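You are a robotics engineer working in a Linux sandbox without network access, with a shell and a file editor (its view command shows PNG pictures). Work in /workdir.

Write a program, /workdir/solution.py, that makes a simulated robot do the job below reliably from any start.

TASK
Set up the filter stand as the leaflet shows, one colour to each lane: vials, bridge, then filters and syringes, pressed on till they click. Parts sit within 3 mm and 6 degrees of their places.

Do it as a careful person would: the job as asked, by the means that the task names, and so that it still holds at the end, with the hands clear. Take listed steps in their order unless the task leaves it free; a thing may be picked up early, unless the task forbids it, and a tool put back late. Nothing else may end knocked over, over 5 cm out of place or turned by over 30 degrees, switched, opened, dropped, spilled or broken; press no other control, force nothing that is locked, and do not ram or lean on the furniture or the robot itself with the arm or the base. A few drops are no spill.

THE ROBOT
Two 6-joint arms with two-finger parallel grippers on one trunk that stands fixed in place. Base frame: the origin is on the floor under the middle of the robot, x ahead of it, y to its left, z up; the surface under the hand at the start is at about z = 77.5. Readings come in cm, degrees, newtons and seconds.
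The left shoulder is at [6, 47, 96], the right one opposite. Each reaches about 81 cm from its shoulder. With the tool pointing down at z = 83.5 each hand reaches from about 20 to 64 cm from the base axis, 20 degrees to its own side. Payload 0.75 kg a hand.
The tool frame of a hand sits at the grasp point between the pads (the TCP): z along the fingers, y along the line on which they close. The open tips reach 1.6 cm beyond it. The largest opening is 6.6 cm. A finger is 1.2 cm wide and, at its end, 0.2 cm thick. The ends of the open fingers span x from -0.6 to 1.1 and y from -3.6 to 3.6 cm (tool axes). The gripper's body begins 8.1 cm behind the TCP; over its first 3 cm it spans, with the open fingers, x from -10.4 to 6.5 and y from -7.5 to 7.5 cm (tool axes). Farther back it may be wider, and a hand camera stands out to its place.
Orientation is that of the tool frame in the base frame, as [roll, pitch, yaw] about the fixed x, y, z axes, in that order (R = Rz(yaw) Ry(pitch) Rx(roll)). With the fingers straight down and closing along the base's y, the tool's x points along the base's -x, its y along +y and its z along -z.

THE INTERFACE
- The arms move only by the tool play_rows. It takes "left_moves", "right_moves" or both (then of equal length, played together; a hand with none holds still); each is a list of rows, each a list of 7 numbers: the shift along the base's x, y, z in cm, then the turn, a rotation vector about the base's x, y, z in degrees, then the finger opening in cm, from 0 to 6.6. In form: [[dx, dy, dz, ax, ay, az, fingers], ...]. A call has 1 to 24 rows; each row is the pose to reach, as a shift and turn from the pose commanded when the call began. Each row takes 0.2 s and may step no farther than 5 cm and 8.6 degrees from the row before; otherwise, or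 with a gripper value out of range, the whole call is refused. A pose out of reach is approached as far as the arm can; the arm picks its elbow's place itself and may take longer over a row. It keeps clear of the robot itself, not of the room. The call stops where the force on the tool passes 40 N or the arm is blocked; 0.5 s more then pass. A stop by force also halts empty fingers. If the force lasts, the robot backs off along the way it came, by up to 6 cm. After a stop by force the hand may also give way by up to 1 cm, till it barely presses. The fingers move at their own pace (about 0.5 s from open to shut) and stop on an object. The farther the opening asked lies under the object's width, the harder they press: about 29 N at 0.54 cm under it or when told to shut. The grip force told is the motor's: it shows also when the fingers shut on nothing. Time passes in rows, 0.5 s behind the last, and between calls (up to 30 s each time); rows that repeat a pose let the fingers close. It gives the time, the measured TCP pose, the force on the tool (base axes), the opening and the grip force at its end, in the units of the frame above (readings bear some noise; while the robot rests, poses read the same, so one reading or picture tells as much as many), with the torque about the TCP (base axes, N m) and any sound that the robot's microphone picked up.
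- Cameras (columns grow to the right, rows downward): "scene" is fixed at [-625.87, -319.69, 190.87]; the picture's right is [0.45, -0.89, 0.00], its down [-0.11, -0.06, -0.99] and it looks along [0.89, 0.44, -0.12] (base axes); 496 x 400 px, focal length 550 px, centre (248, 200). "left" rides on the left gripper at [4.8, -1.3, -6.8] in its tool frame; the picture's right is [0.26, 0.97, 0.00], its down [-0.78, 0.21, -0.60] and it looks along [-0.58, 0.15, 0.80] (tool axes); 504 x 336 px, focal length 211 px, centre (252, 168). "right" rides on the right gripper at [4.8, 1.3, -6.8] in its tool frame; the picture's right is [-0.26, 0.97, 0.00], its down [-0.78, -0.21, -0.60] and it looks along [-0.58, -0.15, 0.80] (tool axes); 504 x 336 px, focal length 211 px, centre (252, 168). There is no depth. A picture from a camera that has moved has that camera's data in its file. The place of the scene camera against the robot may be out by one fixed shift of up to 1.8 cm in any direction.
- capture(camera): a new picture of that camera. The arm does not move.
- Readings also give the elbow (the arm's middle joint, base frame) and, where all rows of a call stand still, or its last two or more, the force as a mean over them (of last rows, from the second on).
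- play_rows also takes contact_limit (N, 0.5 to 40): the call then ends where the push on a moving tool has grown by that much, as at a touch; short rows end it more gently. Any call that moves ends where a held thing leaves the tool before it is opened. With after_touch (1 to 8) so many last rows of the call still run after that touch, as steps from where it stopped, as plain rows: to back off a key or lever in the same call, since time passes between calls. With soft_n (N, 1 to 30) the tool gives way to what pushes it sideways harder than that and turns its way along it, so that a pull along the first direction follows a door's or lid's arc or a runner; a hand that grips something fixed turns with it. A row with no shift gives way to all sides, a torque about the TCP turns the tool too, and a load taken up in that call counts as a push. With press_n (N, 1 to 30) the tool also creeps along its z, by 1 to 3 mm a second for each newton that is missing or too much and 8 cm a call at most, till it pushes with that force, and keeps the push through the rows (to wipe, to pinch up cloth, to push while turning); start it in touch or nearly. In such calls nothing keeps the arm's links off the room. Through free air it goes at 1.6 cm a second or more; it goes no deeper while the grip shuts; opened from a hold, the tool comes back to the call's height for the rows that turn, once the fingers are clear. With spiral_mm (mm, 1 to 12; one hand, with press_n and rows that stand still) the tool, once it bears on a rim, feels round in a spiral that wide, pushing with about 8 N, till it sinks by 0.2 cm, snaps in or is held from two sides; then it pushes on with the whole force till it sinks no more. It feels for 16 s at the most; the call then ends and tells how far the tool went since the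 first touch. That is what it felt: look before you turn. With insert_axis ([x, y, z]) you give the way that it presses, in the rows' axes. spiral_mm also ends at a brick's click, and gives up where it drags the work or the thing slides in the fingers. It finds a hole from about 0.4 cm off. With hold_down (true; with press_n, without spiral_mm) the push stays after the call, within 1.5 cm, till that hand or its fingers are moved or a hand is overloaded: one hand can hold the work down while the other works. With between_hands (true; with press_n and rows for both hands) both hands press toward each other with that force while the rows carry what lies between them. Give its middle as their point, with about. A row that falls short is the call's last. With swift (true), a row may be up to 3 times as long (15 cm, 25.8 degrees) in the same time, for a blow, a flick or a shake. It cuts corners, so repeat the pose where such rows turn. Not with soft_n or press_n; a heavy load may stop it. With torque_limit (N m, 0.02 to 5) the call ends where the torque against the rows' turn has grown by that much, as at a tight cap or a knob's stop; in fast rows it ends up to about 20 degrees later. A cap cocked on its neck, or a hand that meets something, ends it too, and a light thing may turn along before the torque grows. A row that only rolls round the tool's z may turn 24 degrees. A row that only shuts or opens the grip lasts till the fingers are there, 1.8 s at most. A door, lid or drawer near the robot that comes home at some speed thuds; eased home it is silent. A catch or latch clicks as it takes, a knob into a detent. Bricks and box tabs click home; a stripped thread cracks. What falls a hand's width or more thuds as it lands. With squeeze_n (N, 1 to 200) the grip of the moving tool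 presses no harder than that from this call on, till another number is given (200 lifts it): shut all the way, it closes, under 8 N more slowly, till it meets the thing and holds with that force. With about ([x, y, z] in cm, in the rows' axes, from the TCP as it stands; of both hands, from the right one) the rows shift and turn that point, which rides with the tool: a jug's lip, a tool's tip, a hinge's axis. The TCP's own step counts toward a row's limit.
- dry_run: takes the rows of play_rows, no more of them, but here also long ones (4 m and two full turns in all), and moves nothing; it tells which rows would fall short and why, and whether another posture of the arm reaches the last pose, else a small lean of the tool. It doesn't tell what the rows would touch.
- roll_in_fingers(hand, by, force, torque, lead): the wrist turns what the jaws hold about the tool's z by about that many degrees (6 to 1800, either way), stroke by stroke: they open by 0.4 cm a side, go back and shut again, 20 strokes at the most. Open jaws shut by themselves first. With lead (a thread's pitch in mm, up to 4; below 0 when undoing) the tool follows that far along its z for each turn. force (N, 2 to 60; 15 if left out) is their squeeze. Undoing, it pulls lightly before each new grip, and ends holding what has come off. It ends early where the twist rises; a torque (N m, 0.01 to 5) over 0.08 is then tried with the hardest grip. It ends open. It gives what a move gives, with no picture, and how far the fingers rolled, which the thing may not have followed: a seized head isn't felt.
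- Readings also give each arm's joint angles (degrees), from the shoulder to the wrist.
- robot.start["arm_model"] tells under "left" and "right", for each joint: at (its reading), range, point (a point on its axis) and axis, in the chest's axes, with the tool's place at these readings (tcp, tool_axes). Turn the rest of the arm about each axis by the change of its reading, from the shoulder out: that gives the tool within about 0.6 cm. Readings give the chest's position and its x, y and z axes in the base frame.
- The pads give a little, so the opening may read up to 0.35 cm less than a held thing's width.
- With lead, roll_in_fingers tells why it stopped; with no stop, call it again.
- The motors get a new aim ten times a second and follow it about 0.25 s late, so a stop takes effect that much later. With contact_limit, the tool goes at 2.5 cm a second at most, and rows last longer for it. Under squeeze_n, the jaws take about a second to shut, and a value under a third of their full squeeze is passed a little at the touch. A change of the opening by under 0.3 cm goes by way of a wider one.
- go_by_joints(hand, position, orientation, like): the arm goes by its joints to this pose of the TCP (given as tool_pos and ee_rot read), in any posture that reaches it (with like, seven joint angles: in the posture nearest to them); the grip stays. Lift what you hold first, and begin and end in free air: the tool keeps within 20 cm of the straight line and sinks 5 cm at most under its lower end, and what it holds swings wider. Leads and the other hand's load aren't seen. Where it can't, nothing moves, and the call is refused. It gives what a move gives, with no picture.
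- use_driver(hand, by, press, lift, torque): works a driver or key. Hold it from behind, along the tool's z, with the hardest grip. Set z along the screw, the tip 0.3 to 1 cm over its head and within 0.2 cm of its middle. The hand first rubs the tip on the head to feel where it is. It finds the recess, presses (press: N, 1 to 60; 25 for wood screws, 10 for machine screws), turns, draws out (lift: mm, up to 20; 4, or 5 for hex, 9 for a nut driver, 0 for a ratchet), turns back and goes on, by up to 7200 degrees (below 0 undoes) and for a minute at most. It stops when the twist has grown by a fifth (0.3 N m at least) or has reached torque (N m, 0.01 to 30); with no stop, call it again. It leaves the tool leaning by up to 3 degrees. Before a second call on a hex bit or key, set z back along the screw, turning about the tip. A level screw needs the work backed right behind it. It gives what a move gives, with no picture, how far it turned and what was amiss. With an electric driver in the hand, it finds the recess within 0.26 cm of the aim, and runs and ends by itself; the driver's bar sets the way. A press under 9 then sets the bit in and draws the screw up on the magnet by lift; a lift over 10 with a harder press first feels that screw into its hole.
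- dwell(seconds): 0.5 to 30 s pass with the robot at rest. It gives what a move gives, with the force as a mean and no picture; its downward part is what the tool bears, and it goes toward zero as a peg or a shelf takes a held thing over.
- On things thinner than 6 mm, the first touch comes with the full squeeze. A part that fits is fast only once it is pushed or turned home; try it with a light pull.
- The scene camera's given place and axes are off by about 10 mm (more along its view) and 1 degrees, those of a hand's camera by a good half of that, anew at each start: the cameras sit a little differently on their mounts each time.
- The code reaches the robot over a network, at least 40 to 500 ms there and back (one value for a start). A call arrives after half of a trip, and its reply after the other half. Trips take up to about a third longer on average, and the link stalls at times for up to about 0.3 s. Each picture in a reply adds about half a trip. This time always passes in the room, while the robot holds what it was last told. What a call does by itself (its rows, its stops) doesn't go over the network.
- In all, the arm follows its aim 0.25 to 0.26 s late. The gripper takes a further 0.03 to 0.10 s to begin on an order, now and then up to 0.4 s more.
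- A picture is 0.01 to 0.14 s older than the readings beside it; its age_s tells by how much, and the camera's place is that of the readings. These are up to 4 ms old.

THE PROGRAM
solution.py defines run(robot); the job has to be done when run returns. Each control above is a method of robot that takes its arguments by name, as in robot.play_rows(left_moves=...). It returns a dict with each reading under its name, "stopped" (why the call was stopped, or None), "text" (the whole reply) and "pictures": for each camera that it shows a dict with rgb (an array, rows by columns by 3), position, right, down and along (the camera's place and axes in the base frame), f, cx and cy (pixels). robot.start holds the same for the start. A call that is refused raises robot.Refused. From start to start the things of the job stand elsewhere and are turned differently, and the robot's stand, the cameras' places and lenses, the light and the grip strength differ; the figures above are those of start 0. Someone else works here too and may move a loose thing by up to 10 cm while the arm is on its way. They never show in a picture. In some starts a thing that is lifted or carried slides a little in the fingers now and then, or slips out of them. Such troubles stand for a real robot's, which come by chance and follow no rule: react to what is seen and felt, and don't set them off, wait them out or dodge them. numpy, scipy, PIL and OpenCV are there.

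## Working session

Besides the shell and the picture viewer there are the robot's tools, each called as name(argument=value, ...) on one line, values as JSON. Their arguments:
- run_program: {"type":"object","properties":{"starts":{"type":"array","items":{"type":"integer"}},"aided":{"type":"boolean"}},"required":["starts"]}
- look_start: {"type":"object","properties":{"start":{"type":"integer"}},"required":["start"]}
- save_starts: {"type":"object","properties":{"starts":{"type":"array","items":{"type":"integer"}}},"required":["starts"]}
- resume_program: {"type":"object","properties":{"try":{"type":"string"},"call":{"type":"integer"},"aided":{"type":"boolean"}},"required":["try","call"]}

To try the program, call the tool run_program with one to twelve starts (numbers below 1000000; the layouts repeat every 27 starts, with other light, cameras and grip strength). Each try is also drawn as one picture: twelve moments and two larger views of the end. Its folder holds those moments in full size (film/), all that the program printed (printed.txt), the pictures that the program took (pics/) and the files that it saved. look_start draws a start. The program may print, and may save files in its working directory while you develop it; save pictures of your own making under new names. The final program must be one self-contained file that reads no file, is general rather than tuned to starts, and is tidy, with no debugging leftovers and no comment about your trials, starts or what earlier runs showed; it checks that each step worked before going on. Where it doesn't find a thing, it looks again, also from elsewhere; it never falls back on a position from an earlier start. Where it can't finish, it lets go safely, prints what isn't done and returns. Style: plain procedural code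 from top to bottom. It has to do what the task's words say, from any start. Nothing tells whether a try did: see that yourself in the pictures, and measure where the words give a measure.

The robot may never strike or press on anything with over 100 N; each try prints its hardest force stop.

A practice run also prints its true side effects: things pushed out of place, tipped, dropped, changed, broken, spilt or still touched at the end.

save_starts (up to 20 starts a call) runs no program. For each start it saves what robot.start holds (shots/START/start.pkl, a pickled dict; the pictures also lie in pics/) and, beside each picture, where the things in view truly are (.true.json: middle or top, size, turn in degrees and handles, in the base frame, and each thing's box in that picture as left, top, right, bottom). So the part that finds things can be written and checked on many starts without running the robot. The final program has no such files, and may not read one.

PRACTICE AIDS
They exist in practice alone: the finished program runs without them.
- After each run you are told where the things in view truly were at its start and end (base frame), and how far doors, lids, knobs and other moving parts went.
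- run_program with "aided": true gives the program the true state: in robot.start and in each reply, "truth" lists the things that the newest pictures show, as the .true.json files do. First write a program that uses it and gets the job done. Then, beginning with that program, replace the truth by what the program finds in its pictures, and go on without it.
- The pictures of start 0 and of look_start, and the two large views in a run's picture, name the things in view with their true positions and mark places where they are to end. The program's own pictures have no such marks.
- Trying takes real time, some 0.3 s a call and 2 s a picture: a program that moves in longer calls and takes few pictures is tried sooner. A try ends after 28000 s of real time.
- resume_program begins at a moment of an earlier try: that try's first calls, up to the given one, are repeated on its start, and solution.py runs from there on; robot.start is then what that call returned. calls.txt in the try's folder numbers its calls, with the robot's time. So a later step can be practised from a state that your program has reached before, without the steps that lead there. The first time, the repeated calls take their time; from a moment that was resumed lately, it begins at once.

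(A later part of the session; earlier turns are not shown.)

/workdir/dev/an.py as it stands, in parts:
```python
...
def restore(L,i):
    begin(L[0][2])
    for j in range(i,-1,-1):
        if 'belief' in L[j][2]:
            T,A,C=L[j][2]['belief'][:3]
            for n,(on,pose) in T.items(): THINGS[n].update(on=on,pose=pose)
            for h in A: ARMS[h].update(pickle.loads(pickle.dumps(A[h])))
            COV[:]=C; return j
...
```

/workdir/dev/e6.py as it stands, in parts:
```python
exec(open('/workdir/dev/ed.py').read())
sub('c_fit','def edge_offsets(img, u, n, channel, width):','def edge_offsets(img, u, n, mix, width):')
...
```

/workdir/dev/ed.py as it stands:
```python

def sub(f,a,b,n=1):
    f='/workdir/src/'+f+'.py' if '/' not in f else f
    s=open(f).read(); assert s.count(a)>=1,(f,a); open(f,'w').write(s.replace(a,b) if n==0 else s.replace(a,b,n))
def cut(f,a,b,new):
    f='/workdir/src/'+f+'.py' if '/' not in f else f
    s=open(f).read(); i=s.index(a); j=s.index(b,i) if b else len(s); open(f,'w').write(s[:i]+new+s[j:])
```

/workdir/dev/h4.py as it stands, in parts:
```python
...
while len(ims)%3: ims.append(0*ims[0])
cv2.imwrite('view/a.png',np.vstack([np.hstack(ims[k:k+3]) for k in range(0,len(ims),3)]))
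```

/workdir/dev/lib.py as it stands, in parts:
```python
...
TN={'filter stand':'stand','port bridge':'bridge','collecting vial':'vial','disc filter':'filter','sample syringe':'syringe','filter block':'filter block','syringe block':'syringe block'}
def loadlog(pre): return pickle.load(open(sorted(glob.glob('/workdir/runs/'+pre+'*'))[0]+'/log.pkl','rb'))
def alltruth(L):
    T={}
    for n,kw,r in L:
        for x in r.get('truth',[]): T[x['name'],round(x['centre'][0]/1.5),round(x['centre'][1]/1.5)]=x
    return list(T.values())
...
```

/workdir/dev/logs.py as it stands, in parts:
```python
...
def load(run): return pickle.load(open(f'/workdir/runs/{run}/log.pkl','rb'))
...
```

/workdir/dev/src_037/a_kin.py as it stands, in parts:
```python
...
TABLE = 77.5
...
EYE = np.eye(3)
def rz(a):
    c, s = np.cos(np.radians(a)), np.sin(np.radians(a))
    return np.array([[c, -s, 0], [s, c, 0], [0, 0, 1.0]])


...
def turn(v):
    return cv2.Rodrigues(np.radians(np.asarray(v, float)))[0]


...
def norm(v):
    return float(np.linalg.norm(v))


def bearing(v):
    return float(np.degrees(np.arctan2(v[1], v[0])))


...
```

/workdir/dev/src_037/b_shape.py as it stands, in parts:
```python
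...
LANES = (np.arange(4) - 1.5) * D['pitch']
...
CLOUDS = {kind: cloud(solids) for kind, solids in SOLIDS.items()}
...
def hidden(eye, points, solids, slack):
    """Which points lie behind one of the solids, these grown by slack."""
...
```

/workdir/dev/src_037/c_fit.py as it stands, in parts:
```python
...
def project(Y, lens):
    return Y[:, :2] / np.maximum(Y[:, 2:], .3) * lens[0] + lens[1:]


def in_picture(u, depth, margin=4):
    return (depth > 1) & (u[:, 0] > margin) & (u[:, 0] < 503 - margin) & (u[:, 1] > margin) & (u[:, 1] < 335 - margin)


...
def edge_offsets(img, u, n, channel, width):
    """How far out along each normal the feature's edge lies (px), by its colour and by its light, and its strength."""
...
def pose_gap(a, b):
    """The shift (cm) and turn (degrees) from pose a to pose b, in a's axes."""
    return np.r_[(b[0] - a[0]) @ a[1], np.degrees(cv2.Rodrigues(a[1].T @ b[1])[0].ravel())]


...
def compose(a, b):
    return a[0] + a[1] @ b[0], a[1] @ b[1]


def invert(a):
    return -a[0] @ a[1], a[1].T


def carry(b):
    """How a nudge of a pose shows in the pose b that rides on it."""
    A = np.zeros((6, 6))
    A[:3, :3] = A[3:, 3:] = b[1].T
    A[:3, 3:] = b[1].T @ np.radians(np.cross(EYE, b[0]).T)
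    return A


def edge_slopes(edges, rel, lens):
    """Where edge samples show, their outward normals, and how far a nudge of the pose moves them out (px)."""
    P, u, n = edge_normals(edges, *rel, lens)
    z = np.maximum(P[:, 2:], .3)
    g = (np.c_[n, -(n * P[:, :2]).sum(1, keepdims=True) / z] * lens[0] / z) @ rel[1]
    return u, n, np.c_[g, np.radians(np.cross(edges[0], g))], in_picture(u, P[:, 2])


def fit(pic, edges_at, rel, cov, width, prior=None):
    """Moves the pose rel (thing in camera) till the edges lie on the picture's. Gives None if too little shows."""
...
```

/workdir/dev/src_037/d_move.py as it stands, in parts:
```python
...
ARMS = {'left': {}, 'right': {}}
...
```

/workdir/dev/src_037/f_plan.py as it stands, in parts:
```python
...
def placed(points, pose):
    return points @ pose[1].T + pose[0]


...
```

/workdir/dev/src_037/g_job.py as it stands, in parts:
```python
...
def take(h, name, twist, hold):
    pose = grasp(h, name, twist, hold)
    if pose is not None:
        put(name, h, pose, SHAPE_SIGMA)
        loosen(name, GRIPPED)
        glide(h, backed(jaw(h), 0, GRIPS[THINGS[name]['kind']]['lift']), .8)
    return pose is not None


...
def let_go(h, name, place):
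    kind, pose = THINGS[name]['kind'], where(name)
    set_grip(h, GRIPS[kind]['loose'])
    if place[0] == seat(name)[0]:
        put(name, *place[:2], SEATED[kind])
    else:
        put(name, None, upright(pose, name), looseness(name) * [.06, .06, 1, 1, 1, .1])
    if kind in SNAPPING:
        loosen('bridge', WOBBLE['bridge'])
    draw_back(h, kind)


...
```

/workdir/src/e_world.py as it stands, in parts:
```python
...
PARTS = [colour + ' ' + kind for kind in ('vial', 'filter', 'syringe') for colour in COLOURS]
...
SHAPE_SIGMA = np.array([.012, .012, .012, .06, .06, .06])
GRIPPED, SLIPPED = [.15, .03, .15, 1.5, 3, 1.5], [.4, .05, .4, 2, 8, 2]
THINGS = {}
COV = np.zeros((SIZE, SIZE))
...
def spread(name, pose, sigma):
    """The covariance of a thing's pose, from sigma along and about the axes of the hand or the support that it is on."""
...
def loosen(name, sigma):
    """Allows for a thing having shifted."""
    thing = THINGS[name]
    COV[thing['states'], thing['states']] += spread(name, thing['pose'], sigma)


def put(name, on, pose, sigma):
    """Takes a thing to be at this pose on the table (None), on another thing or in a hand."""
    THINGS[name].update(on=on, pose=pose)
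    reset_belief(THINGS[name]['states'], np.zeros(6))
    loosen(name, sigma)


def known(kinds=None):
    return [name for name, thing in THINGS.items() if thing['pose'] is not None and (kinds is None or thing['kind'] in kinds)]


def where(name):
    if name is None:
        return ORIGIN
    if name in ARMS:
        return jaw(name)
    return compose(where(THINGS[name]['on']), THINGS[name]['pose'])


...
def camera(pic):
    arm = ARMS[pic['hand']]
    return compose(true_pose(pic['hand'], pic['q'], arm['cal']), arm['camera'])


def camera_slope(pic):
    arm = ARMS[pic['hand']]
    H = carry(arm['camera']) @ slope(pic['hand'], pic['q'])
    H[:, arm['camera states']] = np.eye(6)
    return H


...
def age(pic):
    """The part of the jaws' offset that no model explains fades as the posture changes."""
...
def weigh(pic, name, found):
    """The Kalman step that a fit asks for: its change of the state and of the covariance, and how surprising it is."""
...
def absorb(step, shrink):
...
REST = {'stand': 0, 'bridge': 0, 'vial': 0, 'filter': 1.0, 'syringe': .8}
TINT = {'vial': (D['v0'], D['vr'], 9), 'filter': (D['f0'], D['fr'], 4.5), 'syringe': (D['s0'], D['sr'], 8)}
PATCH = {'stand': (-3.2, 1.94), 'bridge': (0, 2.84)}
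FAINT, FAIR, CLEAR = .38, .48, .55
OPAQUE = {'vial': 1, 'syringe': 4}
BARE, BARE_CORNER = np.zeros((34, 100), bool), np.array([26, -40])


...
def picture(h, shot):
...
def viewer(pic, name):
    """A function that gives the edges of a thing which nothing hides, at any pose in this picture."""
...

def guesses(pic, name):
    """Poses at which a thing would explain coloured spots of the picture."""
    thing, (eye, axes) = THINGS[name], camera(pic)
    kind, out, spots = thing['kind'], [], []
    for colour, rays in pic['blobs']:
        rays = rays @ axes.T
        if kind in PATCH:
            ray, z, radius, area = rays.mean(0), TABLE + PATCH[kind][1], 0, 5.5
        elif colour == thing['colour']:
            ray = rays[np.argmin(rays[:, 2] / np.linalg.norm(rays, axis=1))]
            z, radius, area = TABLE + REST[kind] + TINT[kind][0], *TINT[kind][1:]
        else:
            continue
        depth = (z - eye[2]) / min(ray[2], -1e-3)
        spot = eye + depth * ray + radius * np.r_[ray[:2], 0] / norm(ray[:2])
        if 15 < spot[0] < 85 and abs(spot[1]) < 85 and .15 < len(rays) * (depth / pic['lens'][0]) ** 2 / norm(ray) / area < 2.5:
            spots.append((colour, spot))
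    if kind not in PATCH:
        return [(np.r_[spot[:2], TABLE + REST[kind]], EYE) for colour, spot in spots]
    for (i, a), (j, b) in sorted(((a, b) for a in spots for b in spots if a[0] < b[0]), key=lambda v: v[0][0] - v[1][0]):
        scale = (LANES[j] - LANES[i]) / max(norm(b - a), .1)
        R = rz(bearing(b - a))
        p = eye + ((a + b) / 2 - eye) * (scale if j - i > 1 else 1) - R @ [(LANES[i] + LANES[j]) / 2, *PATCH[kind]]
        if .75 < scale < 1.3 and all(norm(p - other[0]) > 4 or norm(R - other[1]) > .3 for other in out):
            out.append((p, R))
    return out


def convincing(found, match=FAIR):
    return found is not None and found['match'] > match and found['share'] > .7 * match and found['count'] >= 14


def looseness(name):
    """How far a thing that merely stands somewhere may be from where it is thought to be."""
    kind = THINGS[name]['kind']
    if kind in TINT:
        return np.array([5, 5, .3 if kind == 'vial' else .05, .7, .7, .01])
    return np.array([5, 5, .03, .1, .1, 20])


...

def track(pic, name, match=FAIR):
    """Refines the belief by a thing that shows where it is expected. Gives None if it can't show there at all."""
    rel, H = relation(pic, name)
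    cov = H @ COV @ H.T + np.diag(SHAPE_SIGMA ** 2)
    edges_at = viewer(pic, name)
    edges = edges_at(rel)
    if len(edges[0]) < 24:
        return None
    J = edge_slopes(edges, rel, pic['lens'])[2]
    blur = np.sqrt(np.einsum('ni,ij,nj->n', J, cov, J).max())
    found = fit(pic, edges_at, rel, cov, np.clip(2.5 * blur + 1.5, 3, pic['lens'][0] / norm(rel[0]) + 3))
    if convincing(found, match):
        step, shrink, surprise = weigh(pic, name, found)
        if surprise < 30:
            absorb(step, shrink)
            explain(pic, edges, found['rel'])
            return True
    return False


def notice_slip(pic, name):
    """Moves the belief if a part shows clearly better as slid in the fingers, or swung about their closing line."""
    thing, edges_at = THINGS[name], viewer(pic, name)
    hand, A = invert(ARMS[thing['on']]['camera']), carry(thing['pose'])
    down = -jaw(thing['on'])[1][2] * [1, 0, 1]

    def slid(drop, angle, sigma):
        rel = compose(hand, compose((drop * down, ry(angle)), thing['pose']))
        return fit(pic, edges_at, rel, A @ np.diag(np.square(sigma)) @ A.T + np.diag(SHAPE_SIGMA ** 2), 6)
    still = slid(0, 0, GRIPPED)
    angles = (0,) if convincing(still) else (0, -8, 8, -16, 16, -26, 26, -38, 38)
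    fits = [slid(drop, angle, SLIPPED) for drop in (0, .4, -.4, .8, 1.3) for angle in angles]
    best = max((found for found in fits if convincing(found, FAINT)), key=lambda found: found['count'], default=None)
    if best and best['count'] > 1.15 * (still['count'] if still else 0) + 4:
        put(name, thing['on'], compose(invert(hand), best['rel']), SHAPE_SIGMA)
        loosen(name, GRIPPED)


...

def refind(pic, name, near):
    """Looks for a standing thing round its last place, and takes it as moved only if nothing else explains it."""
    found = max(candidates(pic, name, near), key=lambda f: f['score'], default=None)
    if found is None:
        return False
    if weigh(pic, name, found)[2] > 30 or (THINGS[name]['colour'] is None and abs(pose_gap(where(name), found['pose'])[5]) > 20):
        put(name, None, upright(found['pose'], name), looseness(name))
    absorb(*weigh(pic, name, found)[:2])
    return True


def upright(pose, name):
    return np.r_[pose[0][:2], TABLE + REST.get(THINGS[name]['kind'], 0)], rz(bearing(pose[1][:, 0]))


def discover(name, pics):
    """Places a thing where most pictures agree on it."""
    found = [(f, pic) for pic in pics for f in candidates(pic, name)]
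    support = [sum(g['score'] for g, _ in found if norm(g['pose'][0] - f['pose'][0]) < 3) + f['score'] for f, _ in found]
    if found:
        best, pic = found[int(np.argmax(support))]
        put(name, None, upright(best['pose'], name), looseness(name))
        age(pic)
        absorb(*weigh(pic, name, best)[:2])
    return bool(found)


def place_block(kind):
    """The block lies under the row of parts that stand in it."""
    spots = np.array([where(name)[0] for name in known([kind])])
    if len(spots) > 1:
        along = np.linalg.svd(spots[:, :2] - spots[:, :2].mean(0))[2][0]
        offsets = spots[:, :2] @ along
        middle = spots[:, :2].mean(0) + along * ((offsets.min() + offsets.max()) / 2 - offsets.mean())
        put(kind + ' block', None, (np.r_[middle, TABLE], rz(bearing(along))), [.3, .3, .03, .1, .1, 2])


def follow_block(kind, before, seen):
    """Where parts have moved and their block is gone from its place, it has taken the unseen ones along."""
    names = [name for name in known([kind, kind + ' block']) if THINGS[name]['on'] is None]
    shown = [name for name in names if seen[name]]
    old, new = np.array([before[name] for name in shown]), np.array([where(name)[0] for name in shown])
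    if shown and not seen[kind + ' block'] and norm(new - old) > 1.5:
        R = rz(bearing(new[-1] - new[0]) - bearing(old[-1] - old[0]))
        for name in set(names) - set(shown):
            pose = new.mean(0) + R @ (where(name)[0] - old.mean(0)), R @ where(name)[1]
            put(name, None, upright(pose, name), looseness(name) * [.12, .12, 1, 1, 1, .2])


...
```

```bash
cd /workdir && python - <<'E'
exec(open('/workdir/dev/ed.py').read())
f='e_world'
sub(f,"PATCH = {'stand': (-3.2, 1.94), 'bridge': (0, 2.84)}\n","""PATCH = {'stand': (-3.2, 1.94), 'bridge': (0, 2.84)}
# For a part that has fallen: the height of its coloured middle, and the tilts at which it comes to rest
MIDDLE = {'vial': 2.9, 'filter': 1.45, 'syringe': 6.7, 'bridge': 2.8}
ATTITUDES = {'vial': (93,), 'filter': (35, 141), 'syringe': (87,), 'bridge': (90, -90), 'stand': ()}
""")
cut(f,"def guesses(","def convincing(",'''def fallen(pose):
    return pose[1][2, 2] < .94


def lying(kind, spot, yaw, attitude):
    """The pose of a part that rests on the table at this tilt, with its coloured middle over the spot."""
    R = rz(yaw) @ turn([attitude, 0, 0])
    return np.r_[spot[:2] - MIDDLE[kind] * R[:2, 2], TABLE - (CLOUDS[kind] @ R[2]).min()], R


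def guesses(pic, name, tipped):
    """Poses at which a thing, upright or tipped over, would explain coloured spots of the picture."""
    thing, (eye, axes) = THINGS[name], camera(pic)
    kind, out, spots = thing['kind'], [], []
    for colour, rays in pic['blobs']:
        rays = rays @ axes.T
        if kind in PATCH or (tipped and colour == thing['colour']):
            ray, z, radius, area = rays.mean(0), TABLE + (1.5 if tipped else PATCH[kind][1]), 0, 5.5
        elif colour == thing['colour']:
            ray = rays[np.argmin(rays[:, 2] / np.linalg.norm(rays, axis=1))]
            z, radius, area = TABLE + REST[kind] + TINT[kind][0], *TINT[kind][1:]
        else:
            continue
        depth = (z - eye[2]) / min(ray[2], -1e-3)
        spot = eye + depth * ray + radius * np.r_[ray[:2], 0] / norm(ray[:2])
        if 15 < spot[0] < 85 and abs(spot[1]) < 85 and .15 < len(rays) * (depth / pic['lens'][0]) ** 2 / norm(ray) / area < 2.5:
            spots.append((colour, spot))
    if kind not in PATCH and tipped:
        return [lying(kind, spot, yaw, tilt) for _, spot in spots for yaw in range(0, 360, 24) for tilt in ATTITUDES[kind]]
    if kind not in PATCH:
        return [(np.r_[spot[:2], TABLE + REST[kind]], EYE) for _, spot in spots]
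    for (i, a), (j, b) in sorted(((a, b) for a in spots for b in spots if a[0] < b[0]), key=lambda v: v[0][0] - v[1][0]):
        scale = (LANES[j] - LANES[i]) / max(norm(b - a), .1)
        for R in [rz(bearing(b - a)) @ turn([tilt, 0, 0]) for tilt in (ATTITUDES[kind] if tipped else [0])]:
            p = eye + ((a + b) / 2 - eye) * (scale if j - i > 1 else 1) - R @ [(LANES[i] + LANES[j]) / 2, *PATCH[kind]]
            if .75 < scale < 1.3 and all(norm(p - other[0]) > 4 or norm(R - other[1]) > .3 for other in out):
                out.append((p, R))
    return out


''')
cut(f,"def looseness(","def track(",'''def looseness(name, pose):
    """How far a thing that merely stands or lies somewhere may be from this pose."""
    kind = THINGS[name]['kind']
    if fallen(pose):
        return np.array([5, 5, 1.2, 7, 7, 20])
    if kind in TINT:
        return np.array([5, 5, .3 if kind == 'vial' else .05, .7, .7, 0])
    return np.array([5, 5, .03, .1, .1, 20])


def settled(pose, name):
    """A nearly upright pose set level on the table, or in the block."""
    level = np.r_[pose[0][:2], TABLE + REST.get(THINGS[name]['kind'], 0)], rz(bearing(pose[1][:, 0]))
    return pose if fallen(pose) else level


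def set_loose(name, pose, share=1.0):
    """Takes a thing to stand or lie about at this pose."""
    put(name, None, settled(pose, name), looseness(name, pose) * share)


def candidates(pic, name, near=None, tipped=False):
    """All good fits of a thing to the picture, if need be only within near cm of its last place."""
    view, H, edges_at, out = camera(pic), camera_slope(pic), viewer(pic, name), []
    for pose in guesses(pic, name, tipped):
        rel = compose(invert(view), pose)
        cov = carry(rel) @ H @ COV @ H.T @ carry(rel).T + np.diag(SHAPE_SIGMA ** 2)
        if near is not None and norm((pose[0] - where(name)[0])[:2]) > near + 3 * np.sqrt(cov[0, 0] + cov[1, 1]):
            continue
        width = np.clip(pic['lens'][0] / norm(rel[0]) * (1.5 if THINGS[name]['kind'] in PATCH else .7), 3.5, 14)
        found = fit(pic, edges_at, rel, cov + spread(name, pose, looseness(name, pose)), width, compose(invert(view), settled(pose, name)))
        if convincing(found, CLEAR) and found['tinted'] >= 40:
            found.update(pose=compose(view, found['rel']), score=found['count'] * found['match'] ** 4)
            out.append(found)
    return out


''')
cut(f,"def refind(","def place_block(",'''def refind(pic, name, near):
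    """Looks for a loose thing round its last place, and takes it as moved only if nothing else explains it."""
    found = max(candidates(pic, name, near, fallen(where(name))), key=lambda f: f['score'], default=None)
    if found is None:
        return False
    turned = THINGS[name]['colour'] is None or fallen(where(name))
    if weigh(pic, name, found)[2] > 30 or (turned and norm(pose_gap(where(name), found['pose'])[3:]) > 20):
        set_loose(name, found['pose'])
    absorb(*weigh(pic, name, found)[:2])
    return True


def discover(name, pics, attitudes=(False,)):
    """Places a thing where most pictures agree on it."""
    found = [[f for tipped in attitudes for f in candidates(pic, name, None, tipped)] for pic in pics]
    best = 0, None, None
    for pic, f in ((pic, f) for pic, fits in zip(pics, found) for f in fits):
        alike = [[g['score'] for g in fits if norm(g['pose'][0] - f['pose'][0]) < 3 and g['pose'][1][:, 2] @ f['pose'][1][:, 2] > .95]
                 for fits in found]
        best = max(best, (f['score'] + sum(max(scores, default=0) for scores in alike), pic, f), key=lambda option: option[0])
    support, pic, f = best
    if support:
        set_loose(name, f['pose'])
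        age(pic)
        absorb(*weigh(pic, name, f)[:2])
    return support


''')
sub(f,"if THINGS[name]['on'] is None]\n    shown","if THINGS[name]['on'] is None and not fallen(where(name))]\n    shown")
sub(f,"put(name, None, upright(pose, name), looseness(name) * [.12, .12, 1, 1, 1, .2])","set_loose(name, pose, np.array([.12, .12, 1, 1, 1, .2]))")
sub(f,"""        put(name, thing['on'], compose(invert(hand), best['rel']), SHAPE_SIGMA)
        loosen(name, GRIPPED)
""","""        put(name, thing['on'], compose(invert(hand), best['rel']), GRIPPED)
""")
sub(f,"""hand, A = invert(ARMS[thing['on']]['camera']), carry(thing['pose'])""","""hand = invert(ARMS[thing['on']]['camera'])""")
sub(f,"A @ np.diag(np.square(sigma)) @ A.T + np.diag(SHAPE_SIGMA ** 2), 6)","spread(name, thing['pose'], sigma) + np.diag(SHAPE_SIGMA ** 2), 6)")
f='g_job'
sub(f,"""        put(name, h, pose, SHAPE_SIGMA)
        loosen(name, GRIPPED)
""","""        put(name, h, pose, GRIPPED)
""")
sub(f,"put(name, None, upright(pose, name), looseness(name) * [.06, .06, 1, 1, 1, .1])","set_loose(name, pose, np.array([.06, .06, 1, 1, 1, .1]))")
E
grep -n "upright(\|looseness(" src/*.py
cat > dev/p1.py <<'E'
# discover of fallen parts on the search pictures of the drop runs
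exec(open('/workdir/dev/an.py').read())
for tag in sys.argv[1:]:
    L=loadlog('038_start'+tag); i0=len(L)-48; T=alltruth(L[i0:]); restore(L,len(L)-1)
    lost=[n for n in PARTS+['bridge'] if n not in known()]
    pics=[]
    for i in range(i0,len(L)):
        if L[i][0]=='capture':
            h=L[i][1]['camera']; pic=picture(h,L[i][2]['pictures'][h]); pic['i']=i; pics.append(pic)
            for n in known():
                if n!='monitor' and norm(where(n)[0]-camera(pic)[0])<55: age(pic); track(pic,n)
    for n in lost:
        t=time.time(); kind=THINGS[n]['kind']
        s=discover(n,pics,(False,True))
        out='%s %-15s support %.0f  %.0fs'%(tag,n,s,time.time()-t)
        if s:
            k=0
            for pic in pics: age(pic); k+=bool(track(pic,n))
            p,R=where(n); c=p+R[:,2]*{'vial':2.85,'filter':1.4,'syringe':6.1,'bridge':1.8}[kind]
            x=min([x for x in T if TN.get(x['name'])==kind] or [dict(centre=[0,0,0],tilt=0,yaw=0)],key=lambda x:norm(c-x['centre']))
            out+=' tracked %d at %s err %s tilt %.0f/%d bearing %.0f/%.0f'%(k,c,c-x['centre'],np.degrees(np.arccos(R[2,2])),x['tilt'],bearing(R[:,2]),x['yaw'])
        print(out,flush=True)
E
(python dev/p1.py 162 163 165 166 > /tmp/p1a.txt 2>&1 &  python dev/p1.py 168 170 173 175 > /tmp/p1b.txt 2>&1; wait; cat /tmp/p1a.txt /tmp/p1b.txt)
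```

```text
src/e_world.py:246:def looseness(name, pose):
src/e_world.py:264:    put(name, None, settled(pose, name), looseness(name, pose) * share)
src/e_world.py:276:        found = fit(pic, edges_at, rel, cov + spread(name, pose, looseness(name, pose)), width, compose(invert(view), settled(pose, name)))
162 red vial        support 265  7s tracked 9 at [46.35 44.09 79.66] err [-0.45  0.39  0.16] tilt 107/72 bearing -84/130
162 green vial      support 396  5s tracked 16 at [53.72 28.11 80.37] err [-0.38  0.31  0.07] tilt 0/0 bearing 88/-56
162 red filter      support 181  13s tracked 10 at [41.67 -0.38 79.02] err [-0.23  0.22  0.12] tilt 149/0 bearing 18/-46
162 green filter    support 266  6s tracked 10 at [45.61  5.49 79.66] err [-0.49  0.19  0.76] tilt 1/0 bearing 3/-69
162 red syringe     support 127  7s tracked 12 at [57.17  2.26 78.64] err [-0.03  0.26  0.04] tilt 85/87 bearing -6/86
162 blue syringe    support 229  6s tracked 16 at [52.76 25.43 78.81] err [-0.44  0.33  0.21] tilt 87/87 bearing -160/-72
162 bridge          support 925  1s tracked 9 at [31.66 28.01 79.31] err [-0.34  0.21  0.01] tilt 0/0 bearing -116/55
163 red vial        support 251  5s tracked 14 at [54.76  3.97 80.57] err [ 0.26  0.27 -0.03] tilt 93/93 bearing 51/148
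163 blue vial       support 261  3s tracked 12 at [46.66 -7.36 78.75] err [0.36 0.24 0.05] tilt 93/93 bearing -102/-10
163 red filter      support 194  7s tracked 13 at [ 49.6  -20.13  78.86] err [ 0.4   0.27 -0.04] tilt 141/141 bearing 118/97
163 yellow filter   support 73  8s tracked 5 at [74.57 12.02 79.88] err [26.37 28.42  1.18] tilt 47/35 bearing 2/-50
163 red syringe     support 75  3s tracked 10 at [35.12 -7.46 79.8 ] err [0.42 0.14 0.1 ] tilt 76/75 bearing 1/107
163 blue syringe    support 170  3s tracked 9 at [ 78.45 -34.46  78.37] err [ 0.55  0.34 -0.23] tilt 86/87 bearing -26/-108
165 red vial        support 402  6s tracked 16 at [54.92 26.89 80.21] err [ 0.02 -0.21 -0.09] tilt 1/180 bearing 27/-19
165 green vial      support 117  3s tracked 11 at [52.81 42.38 78.8 ] err [ 0.01 -0.22 -0.  ] tilt 92/93 bearing -0/90
165 red filter      support 191  9s tracked 15 at [44.93 24.06 80.61] err [ 0.03 -0.14  0.01] tilt 35/35 bearing 150/9
165 blue filter     support 176  5s tracked 8 at [58.73  7.57 78.39] err [ 0.03 -0.33 -0.51] tilt 47/141 bearing 11/29
165 red syringe     support 200  5s tracked 13 at [59.78 20.16 78.67] err [-0.12 -0.34  0.07] tilt 85/87 bearing -68/-157
165 yellow syringe  support 39  5s tracked 2 at [77.23 48.43 77.48] err [17.33 27.93 -1.12] tilt 94/87 bearing 46/-157
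165 bridge          support 218  1s tracked 7 at [34.03 33.5  79.33] err [ 0.23 -0.3  -0.57] tilt 0/3 bearing -111/75
166 red vial        support 296  4s tracked 13 at [63.01 18.47 78.66] err [-0.09  0.77 -0.14] tilt 92/93 bearing -69/-162
166 red filter      support 191  6s tracked 12 at [ 42.45 -11.52  78.83] err [ 0.05  0.48 -0.07] tilt 142/141 bearing -89/95
166 yellow filter   support 48  6s tracked 5 at [82.41 20.97 78.76] err [40.01 32.97 -0.14] tilt 39/141 bearing 27/95
166 yellow syringe  support 17  4s tracked 12 at [ 53.17 -27.38  78.68] err [0.17 0.62 0.08] tilt 87/87 bearing 121/-149
166 green syringe   support 155  5s tracked 14 at [67.97 -1.53 78.57] err [ 0.07  0.77 -0.03] tilt 85/87 bearing 50/-38
166 bridge          support 0  0s
168 yellow vial     support 21  4s tracked 4 at [78.32 35.09 79.38] err [ 17.52 -18.21  -1.32] tilt 89/0 bearing 100/-40
168 blue vial       support 322  6s tracked 11 at [48.33 35.89 80.32] err [ 0.43 -0.11  0.02] tilt 0/0 bearing 33/14
168 red filter      support 529  6s tracked 11 at [57.59 16.58 79.89] err [ 0.09 -0.32  0.09] tilt 3/8 bearing -136/-60
168 blue filter     support 105  10s tracked 4 at [79.17 27.79 79.  ] err [21.67 10.89 -0.8 ] tilt 43/8 bearing -15/-60
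168 green syringe   support 131  5s tracked 15 at [61.87  0.58 78.6 ] err [ 0.17 -0.32 -0.  ] tilt 86/87 bearing 28/-60
168 blue syringe    support 96  6s tracked 15 at [57.35 -0.6  79.85] err [ 0.05 -0.3   0.05] tilt 72/73 bearing -37/41
170 red vial        support 43  4s tracked 1 at [78.75 14.99 78.88] err [19.05  4.79 -1.42] tilt 96/0 bearing -99/177
170 yellow vial     support 15  4s tracked 9 at [70.11  9.81 80.15] err [10.41 -0.39 -0.15] tilt 93/0 bearing 68/177
170 red filter      support 128  6s tracked 7 at [ 50.6  -17.    79.87] err [-0.4  -0.5   0.07] tilt 0/0 bearing -45/-30
170 green filter    support 71  8s tracked 8 at [70.97 -8.63 80.01] err [19.97  7.87  0.21] tilt 141/0 bearing 178/-30
170 green syringe   support 109  5s tracked 9 at [ 63.63 -16.65  78.64] err [-0.37 -0.65  0.04] tilt 86/87 bearing 1/46
170 blue syringe    support 265  5s tracked 15 at [47.51 -7.59 80.24] err [-0.29 -0.39 -0.06] tilt 90/89 bearing 24/111
170 bridge          support 0  1s
173 red vial        support 528  4s tracked 16 at [53.39 13.25 78.69] err [ 0.39 -0.35 -0.11] tilt 93/93 bearing 72/161
173 blue vial       support 341  5s tracked 15 at [47.66 16.57 78.64] err [ 0.46 -0.33 -0.06] tilt 92/93 bearing 75/162
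173 green filter    support 202  5s tracked 15 at [53.71 -9.56 78.7 ] err [ 0.41 -0.36  0.  ] tilt 34/35 bearing 70/-131
173 blue filter     support 388  8s tracked 14 at [ 55.77 -14.15  78.59] err [ 0.47 -0.35 -0.11] tilt 34/35 bearing -68/-39
173 yellow syringe  support 53  5s tracked 10 at [78.37 16.93 80.16] err [21.27 18.43 -0.14] tilt 80/89 bearing -104/-139
173 blue syringe    support 317  4s tracked 10 at [ 75.16 -15.12  78.75] err [ 0.36 -0.42  0.15] tilt 86/87 bearing 51/-37
173 bridge          support 25  0s tracked 6 at [56.59 -3.58 79.26] err [27.89 -4.68  0.16] tilt 0/90 bearing -9/37
175 yellow vial     support 76  5s tracked 10 at [57.71 23.04 78.65] err [ 0.61  0.04 -0.15] tilt 89/93 bearing -124/139
175 green vial      support 56  4s tracked 9 at [59.1  20.65 78.75] err [ 0.4  -0.15  0.05] tilt 93/93 bearing 63/153
175 red filter      support 372  5s tracked 16 at [51.36 -0.4  79.84] err [ 0.26 -0.2   0.04] tilt 0/0 bearing 20/-6
175 yellow filter   support 164  9s tracked 10 at [66.66  4.61 78.92] err [ 0.46 -0.19  0.02] tilt 142/141 bearing 81/-22
175 yellow syringe  support 32  4s tracked 10 at [62.89 -4.7  79.03] err [ 0.39 -0.3  -0.07] tilt 94/95 bearing 24/115
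175 green syringe   support 40  4s tracked 13 at [ 60.66 -12.77  78.74] err [ 0.16 -0.27  0.14] tilt 87/87 bearing -176/-79
175 bridge          support 0  0s
```

```bash
cd /workdir && cat > dev/p2.py <<'E'
# crops round given places: tag:x,y,z
exec(open('/workdir/dev/an.py').read())
ims=[]; size=float(sys.argv[1]); N=int(sys.argv[2])
for spec in sys.argv[3:]:
    tag,c=spec.split(':'); c=np.array(eval(c),float); L=loadlog('038_start'+tag); restore(L,len(L)-1); V=[]
    for i in range(len(L)-48,len(L)):
        if L[i][0]!='capture': continue
        h=L[i][1]['camera']; pic=picture(h,L[i][2]['pictures'][h]); v=camera(pic); Y=(c[None]-v[0])@v[1]; u=project(Y,pic['lens'])
        if in_picture(u,Y[:,2],8)[0] and not hidden(ARMS[h]['camera'][0],placed(Y,ARMS[h]['camera']),pic['fingers'],.3)[0]: V.append((Y[0,2],u[0],pic['img'],i))
    row=[]
    for d,u,img,i in sorted(V,key=lambda v:v[0])[:N]:
        s=200/(211/d*size); M=np.array([[-s,0,100+s*u[0]],[0,-s,100+s*u[1]]])
        im=cv2.warpAffine(cv2.cvtColor((255*(img/255.)**.8).astype(np.uint8),cv2.COLOR_RGB2BGR),M,(200,200),flags=cv2.INTER_CUBIC)
        cv2.putText(im,'%s %d d%.0f'%(spec[:12],i,d),(3,12),0,.4,(255,0,255)); row.append(im)
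    ims+=row+[np.zeros((200,200,3),np.uint8)]*(N-len(row))
while len(ims)%8: ims.append(0*ims[0])
cv2.imwrite('view/a.png',np.vstack([np.hstack(ims[k:k+8]) for k in range(0,len(ims),8)]))
E
python dev/p2.py 22 4 163:74.5,12,80 168:78.3,35,79.4 170:70,9.8,80 170:71,-8.6,80 163:48.2,-16.4,78.7 165:38.9,-1,78.6 168:34.4,7.8,78.7 170:29.3,1.7,78.8 170:49.8,-24.9,78.9 173:57.1,-1.5,80.3
```

```text
(no output)
```

View /workdir/view/a.png

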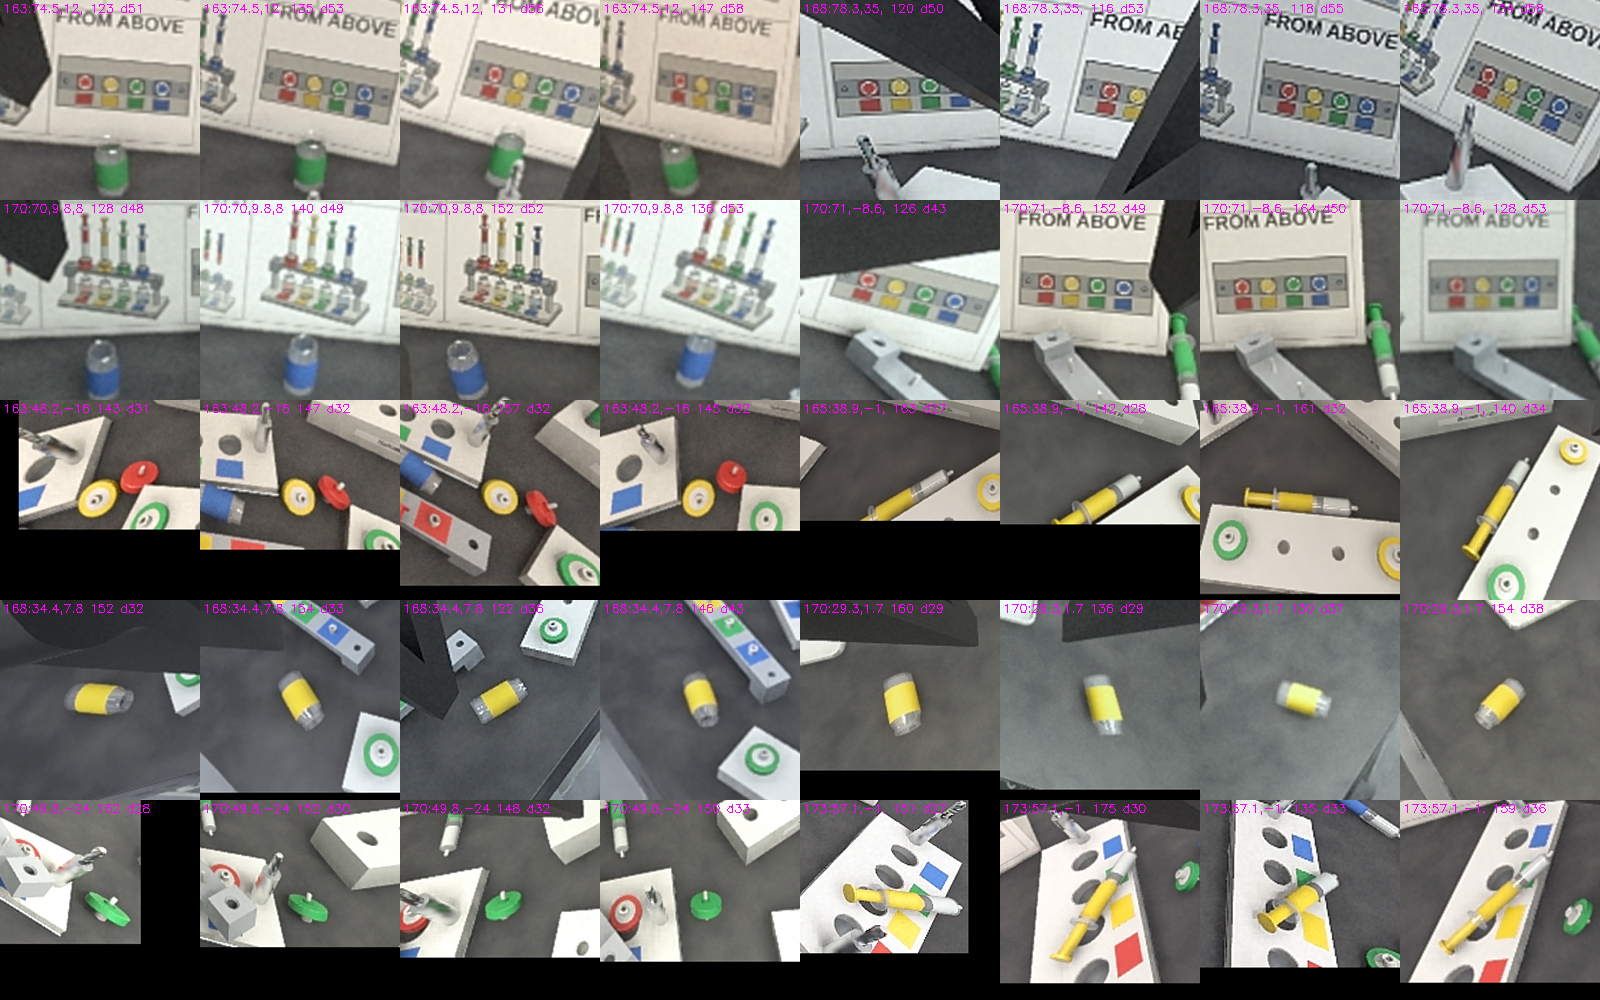

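```bash
cd /workdir && cat > dev/p3.py <<'E'
exec(open('/workdir/dev/an.py').read())
_fit=fit; FITS=[]
def fit(*a,**k):
    r=_fit(*a,**k); FITS.append(r); return r
for spec in sys.argv[1:]:
    tag,name,c,calls=spec.split(':'); c=np.array(eval(c),float); L=loadlog('038_start'+tag); restore(L,len(L)-1); print(spec,[n for n in PARTS if n not in known()])
    for i in map(int,calls.split(',')):
        h=L[i][1]['camera']; pic=picture(h,L[i][2]['pictures'][h]); v=camera(pic)
        G=[g for g in guesses(pic,name,True) if norm(g[0]-c)<9]; FITS.clear(); candidates(pic,name,None,True)
        F=sorted([f for f in FITS if f and norm(compose(v,f['rel'])[0]-c)<9],key=lambda f:-f['count'])
        print(i,len(G),[(f['count'],f['tinted'],round(float(f['match']),2)) for f in F[:4]])
E
python dev/p3.py "168:yellow vial:34.4,7.8,78.7:152,154,122" "170:yellow vial:29.3,1.7,78.8:160,136,130" "165:yellow syringe:38.9,-1,78.6:161,140" "163:yellow filter:48.2,-16.4,78.7:143,147,157" "170:green filter:49.8,-24.9,78.9:162,150,148" "173:yellow syringe:57.1,-1.5,80.3:175,135,139"
python - <<'E'
import json,glob,numpy as np
out=[]
for d in sorted(glob.glob('/workdir/shots/*')):
    T={}
    for f in glob.glob(d+'/pics/*.true.json'):
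        j=json.load(open(f)); j=j if isinstance(j,list) else j.get('things',j)
        for x in j: T[x['name'],tuple(x.get('centre',x.get('middle',[])))]=x
    lf=[x for x in T.values() if 'leaflet' in x['name']]
    if lf: print(d[-4:],lf[0]['centre'],lf[0]['size'],lf[0]['yaw'],[x['centre'] for x in T.values() if x['name']=='monitor'][:1],[x['centre'] for x in T.values() if x['name']=='filter stand'][:1])
E
```

```text
168:yellow vial:34.4,7.8,78.7:152,154,122 ['yellow vial', 'blue vial', 'red filter', 'blue filter', 'green syringe', 'blue syringe']
152 15 [(42, 70, 0.6), (37, 72, 0.51), (32, 72, 0.44), (29, 70, 0.41)]
154 15 [(35, 70, 0.5), (35, 72, 0.49), (33, 70, 0.47), (30, 72, 0.42)]
122 15 [(38, 70, 0.54), (37, 70, 0.53), (36, 70, 0.51), (35, 70, 0.5)]
170:yellow vial:29.3,1.7,78.8:160,136,130 ['red vial', 'yellow vial', 'red filter', 'green filter', 'green syringe', 'blue syringe']
160 15 [(33, 70, 0.47), (32, 70, 0.46), (31, 70, 0.44), (30, 70, 0.43)]
136 15 [(39, 72, 0.54), (39, 72, 0.54), (35, 72, 0.49), (32, 70, 0.46)]
130 15 [(36, 70, 0.51), (35, 70, 0.5), (35, 72, 0.49), (34, 70, 0.49)]
165:yellow syringe:38.9,-1,78.6:161,140 ['red vial', 'green vial', 'red filter', 'blue filter', 'red syringe', 'yellow syringe']
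161 20 [(18, 89, 0.2), (15, 57, 0.26), (13, 65, 0.2), (13, 67, 0.19)]
140 29 [(27, 83, 0.33), (26, 92, 0.28), (26, 71, 0.37), (25, 65, 0.38)]
163:yellow filter:48.2,-16.4,78.7:143,147,157 ['red vial', 'blue vial', 'red filter', 'yellow filter', 'red syringe', 'blue syringe']
143 30 [(42, 84, 0.5), (42, 83, 0.51), (38, 86, 0.44), (36, 86, 0.42)]
147 30 [(42, 86, 0.49), (40, 86, 0.47), (39, 86, 0.45), (38, 86, 0.44)]
157 30 [(42, 86, 0.49), (40, 86, 0.47), (38, 80, 0.47), (37, 86, 0.43)]
170:green filter:49.8,-24.9,78.9:162,150,148 ['red vial', 'yellow vial', 'red filter', 'green filter', 'green syringe', 'blue syringe']
162 30 [(30, 61, 0.49), (29, 60, 0.48), (22, 78, 0.28), (22, 78, 0.28)]
150 30 [(36, 61, 0.59), (34, 62, 0.55), (33, 61, 0.54), (31, 83, 0.37)]
148 30 [(34, 62, 0.55), (28, 60, 0.47), (27, 83, 0.33), (27, 79, 0.34)]
173:yellow syringe:57.1,-1.5,80.3:175,135,139 ['red vial', 'blue vial', 'green filter', 'blue filter', 'yellow syringe', 'blue syringe']
175 24 [(12, 18, 0.67), (10, 44, 0.23), (10, 64, 0.16), (9, 16, 0.56)]
135 0 []
139 11 [(21, 58, 0.36), (17, 58, 0.29), (10, 25, 0.4), (9, 12, 0.75)]
```

```bash
cd /workdir && cat > dev/p4.py <<'E'
exec(open('/workdir/dev/an.py').read())
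_fit=fit; FITS=[]
def fit(*a,**k):
    r=_fit(*a,**k); FITS.append(r); return r
ims=[]
for spec in sys.argv[1:]:
    tag,name,c,calls=spec.split(':'); c=np.array(eval(c),float); L=loadlog('038_start'+tag); restore(L,len(L)-1)
    for i in map(int,calls.split(',')):
        h=L[i][1]['camera']; pic=picture(h,L[i][2]['pictures'][h]); v=camera(pic)
        FITS.clear(); candidates(pic,name,None,True)
        f=max([f for f in FITS if f and norm(compose(v,f['rel'])[0]-c)<9],key=lambda f:f['count'])
        E=viewer(pic,name)(f['rel']); u,n,J,seen=edge_slopes(E,f['rel'],pic['lens']); r,o,s=edge_offsets(pic['img'],u,n,E[3],1.5); r3,o3,s3=edge_offsets(pic['img'],u,n,E[3],3)
        print(spec,i,'rough',np.percentile(r3,[10,30,50,70,90]),'off',np.percentile(o3,[10,30,50,70,90]),'str',np.percentile(s3,[10,50]))
        m=u.mean(0); k=400/(211/norm(f['rel'][0])*12); im=cv2.warpAffine(cv2.cvtColor(pic['img'].astype(np.uint8),cv2.COLOR_RGB2BGR),np.array([[k,0,200-k*m[0]],[0,k,200-k*m[1]]]),(400,400),flags=cv2.INTER_CUBIC)
        for a,b,c_,d in zip(u,n,r3,o3):
            cv2.circle(im,tuple((200+k*(a-m)).astype(int).tolist()),1,(255,0,255),-1); cv2.circle(im,tuple((200+k*(a+b*c_-m)).astype(int).tolist()),1,(0,0,255),-1)
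        ims.append(im)
while len(ims)%4: ims.append(0*ims[0])
cv2.imwrite('view/a.png',np.vstack([np.hstack(ims[k:k+4]) for k in range(0,len(ims),4)]))
E
python dev/p4.py "168:yellow vial:34.4,7.8,78.7:152,154" "170:yellow vial:29.3,1.7,78.8:160" "165:yellow syringe:38.9,-1,78.6:161,140" "163:yellow filter:48.2,-16.4,78.7:143" "170:green filter:49.8,-24.9,78.9:150"  "173:blue vial:47.2,16.9,78.7:135"
```

```text
168:yellow vial:34.4,7.8,78.7:152,154 152 rough [-0.51 -0.35 -0.19  0.11  1.05] off [-0.16 -0.05  0.02  0.09  0.64] str [ 0.   31.43]
168:yellow vial:34.4,7.8,78.7:152,154 154 rough [-0.56 -0.42 -0.34 -0.2   0.74] off [-0.29 -0.07 -0.01  0.11  0.26] str [ 0.   34.45]
170:yellow vial:29.3,1.7,78.8:160 160 rough [-0.65 -0.36 -0.24  0.26  0.86] off [-0.2  -0.06  0.01  0.07  0.19] str [ 0.   34.26]
165:yellow syringe:38.9,-1,78.6:161,140 161 rough [-3.5  -2.32 -0.48  0.45  1.87] off [-3.85 -2.19 -0.63  0.55  2.08] str [0.   0.54]
165:yellow syringe:38.9,-1,78.6:161,140 140 rough [-1.71 -0.28  0.42  1.49  2.85] off [-2.31 -0.28  0.39  1.61  2.85] str [0.   0.99]
163:yellow filter:48.2,-16.4,78.7:143 143 rough [-0.43 -0.19  0.09  1.04  1.41] off [-0.31 -0.04  0.07  0.26  0.4 ] str [ 0.   31.74]
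170:green filter:49.8,-24.9,78.9:150 150 rough [-0.81 -0.52 -0.4  -0.3   0.4 ] off [-0.16 -0.09 -0.04  0.02  0.1 ] str [ 5.4  22.73]
173:blue vial:47.2,16.9,78.7:135 135 rough [-0.38 -0.09 -0.01  0.15  0.38] off [-0.36 -0.17 -0.    0.05  0.32] str [21.22 32.85]
```

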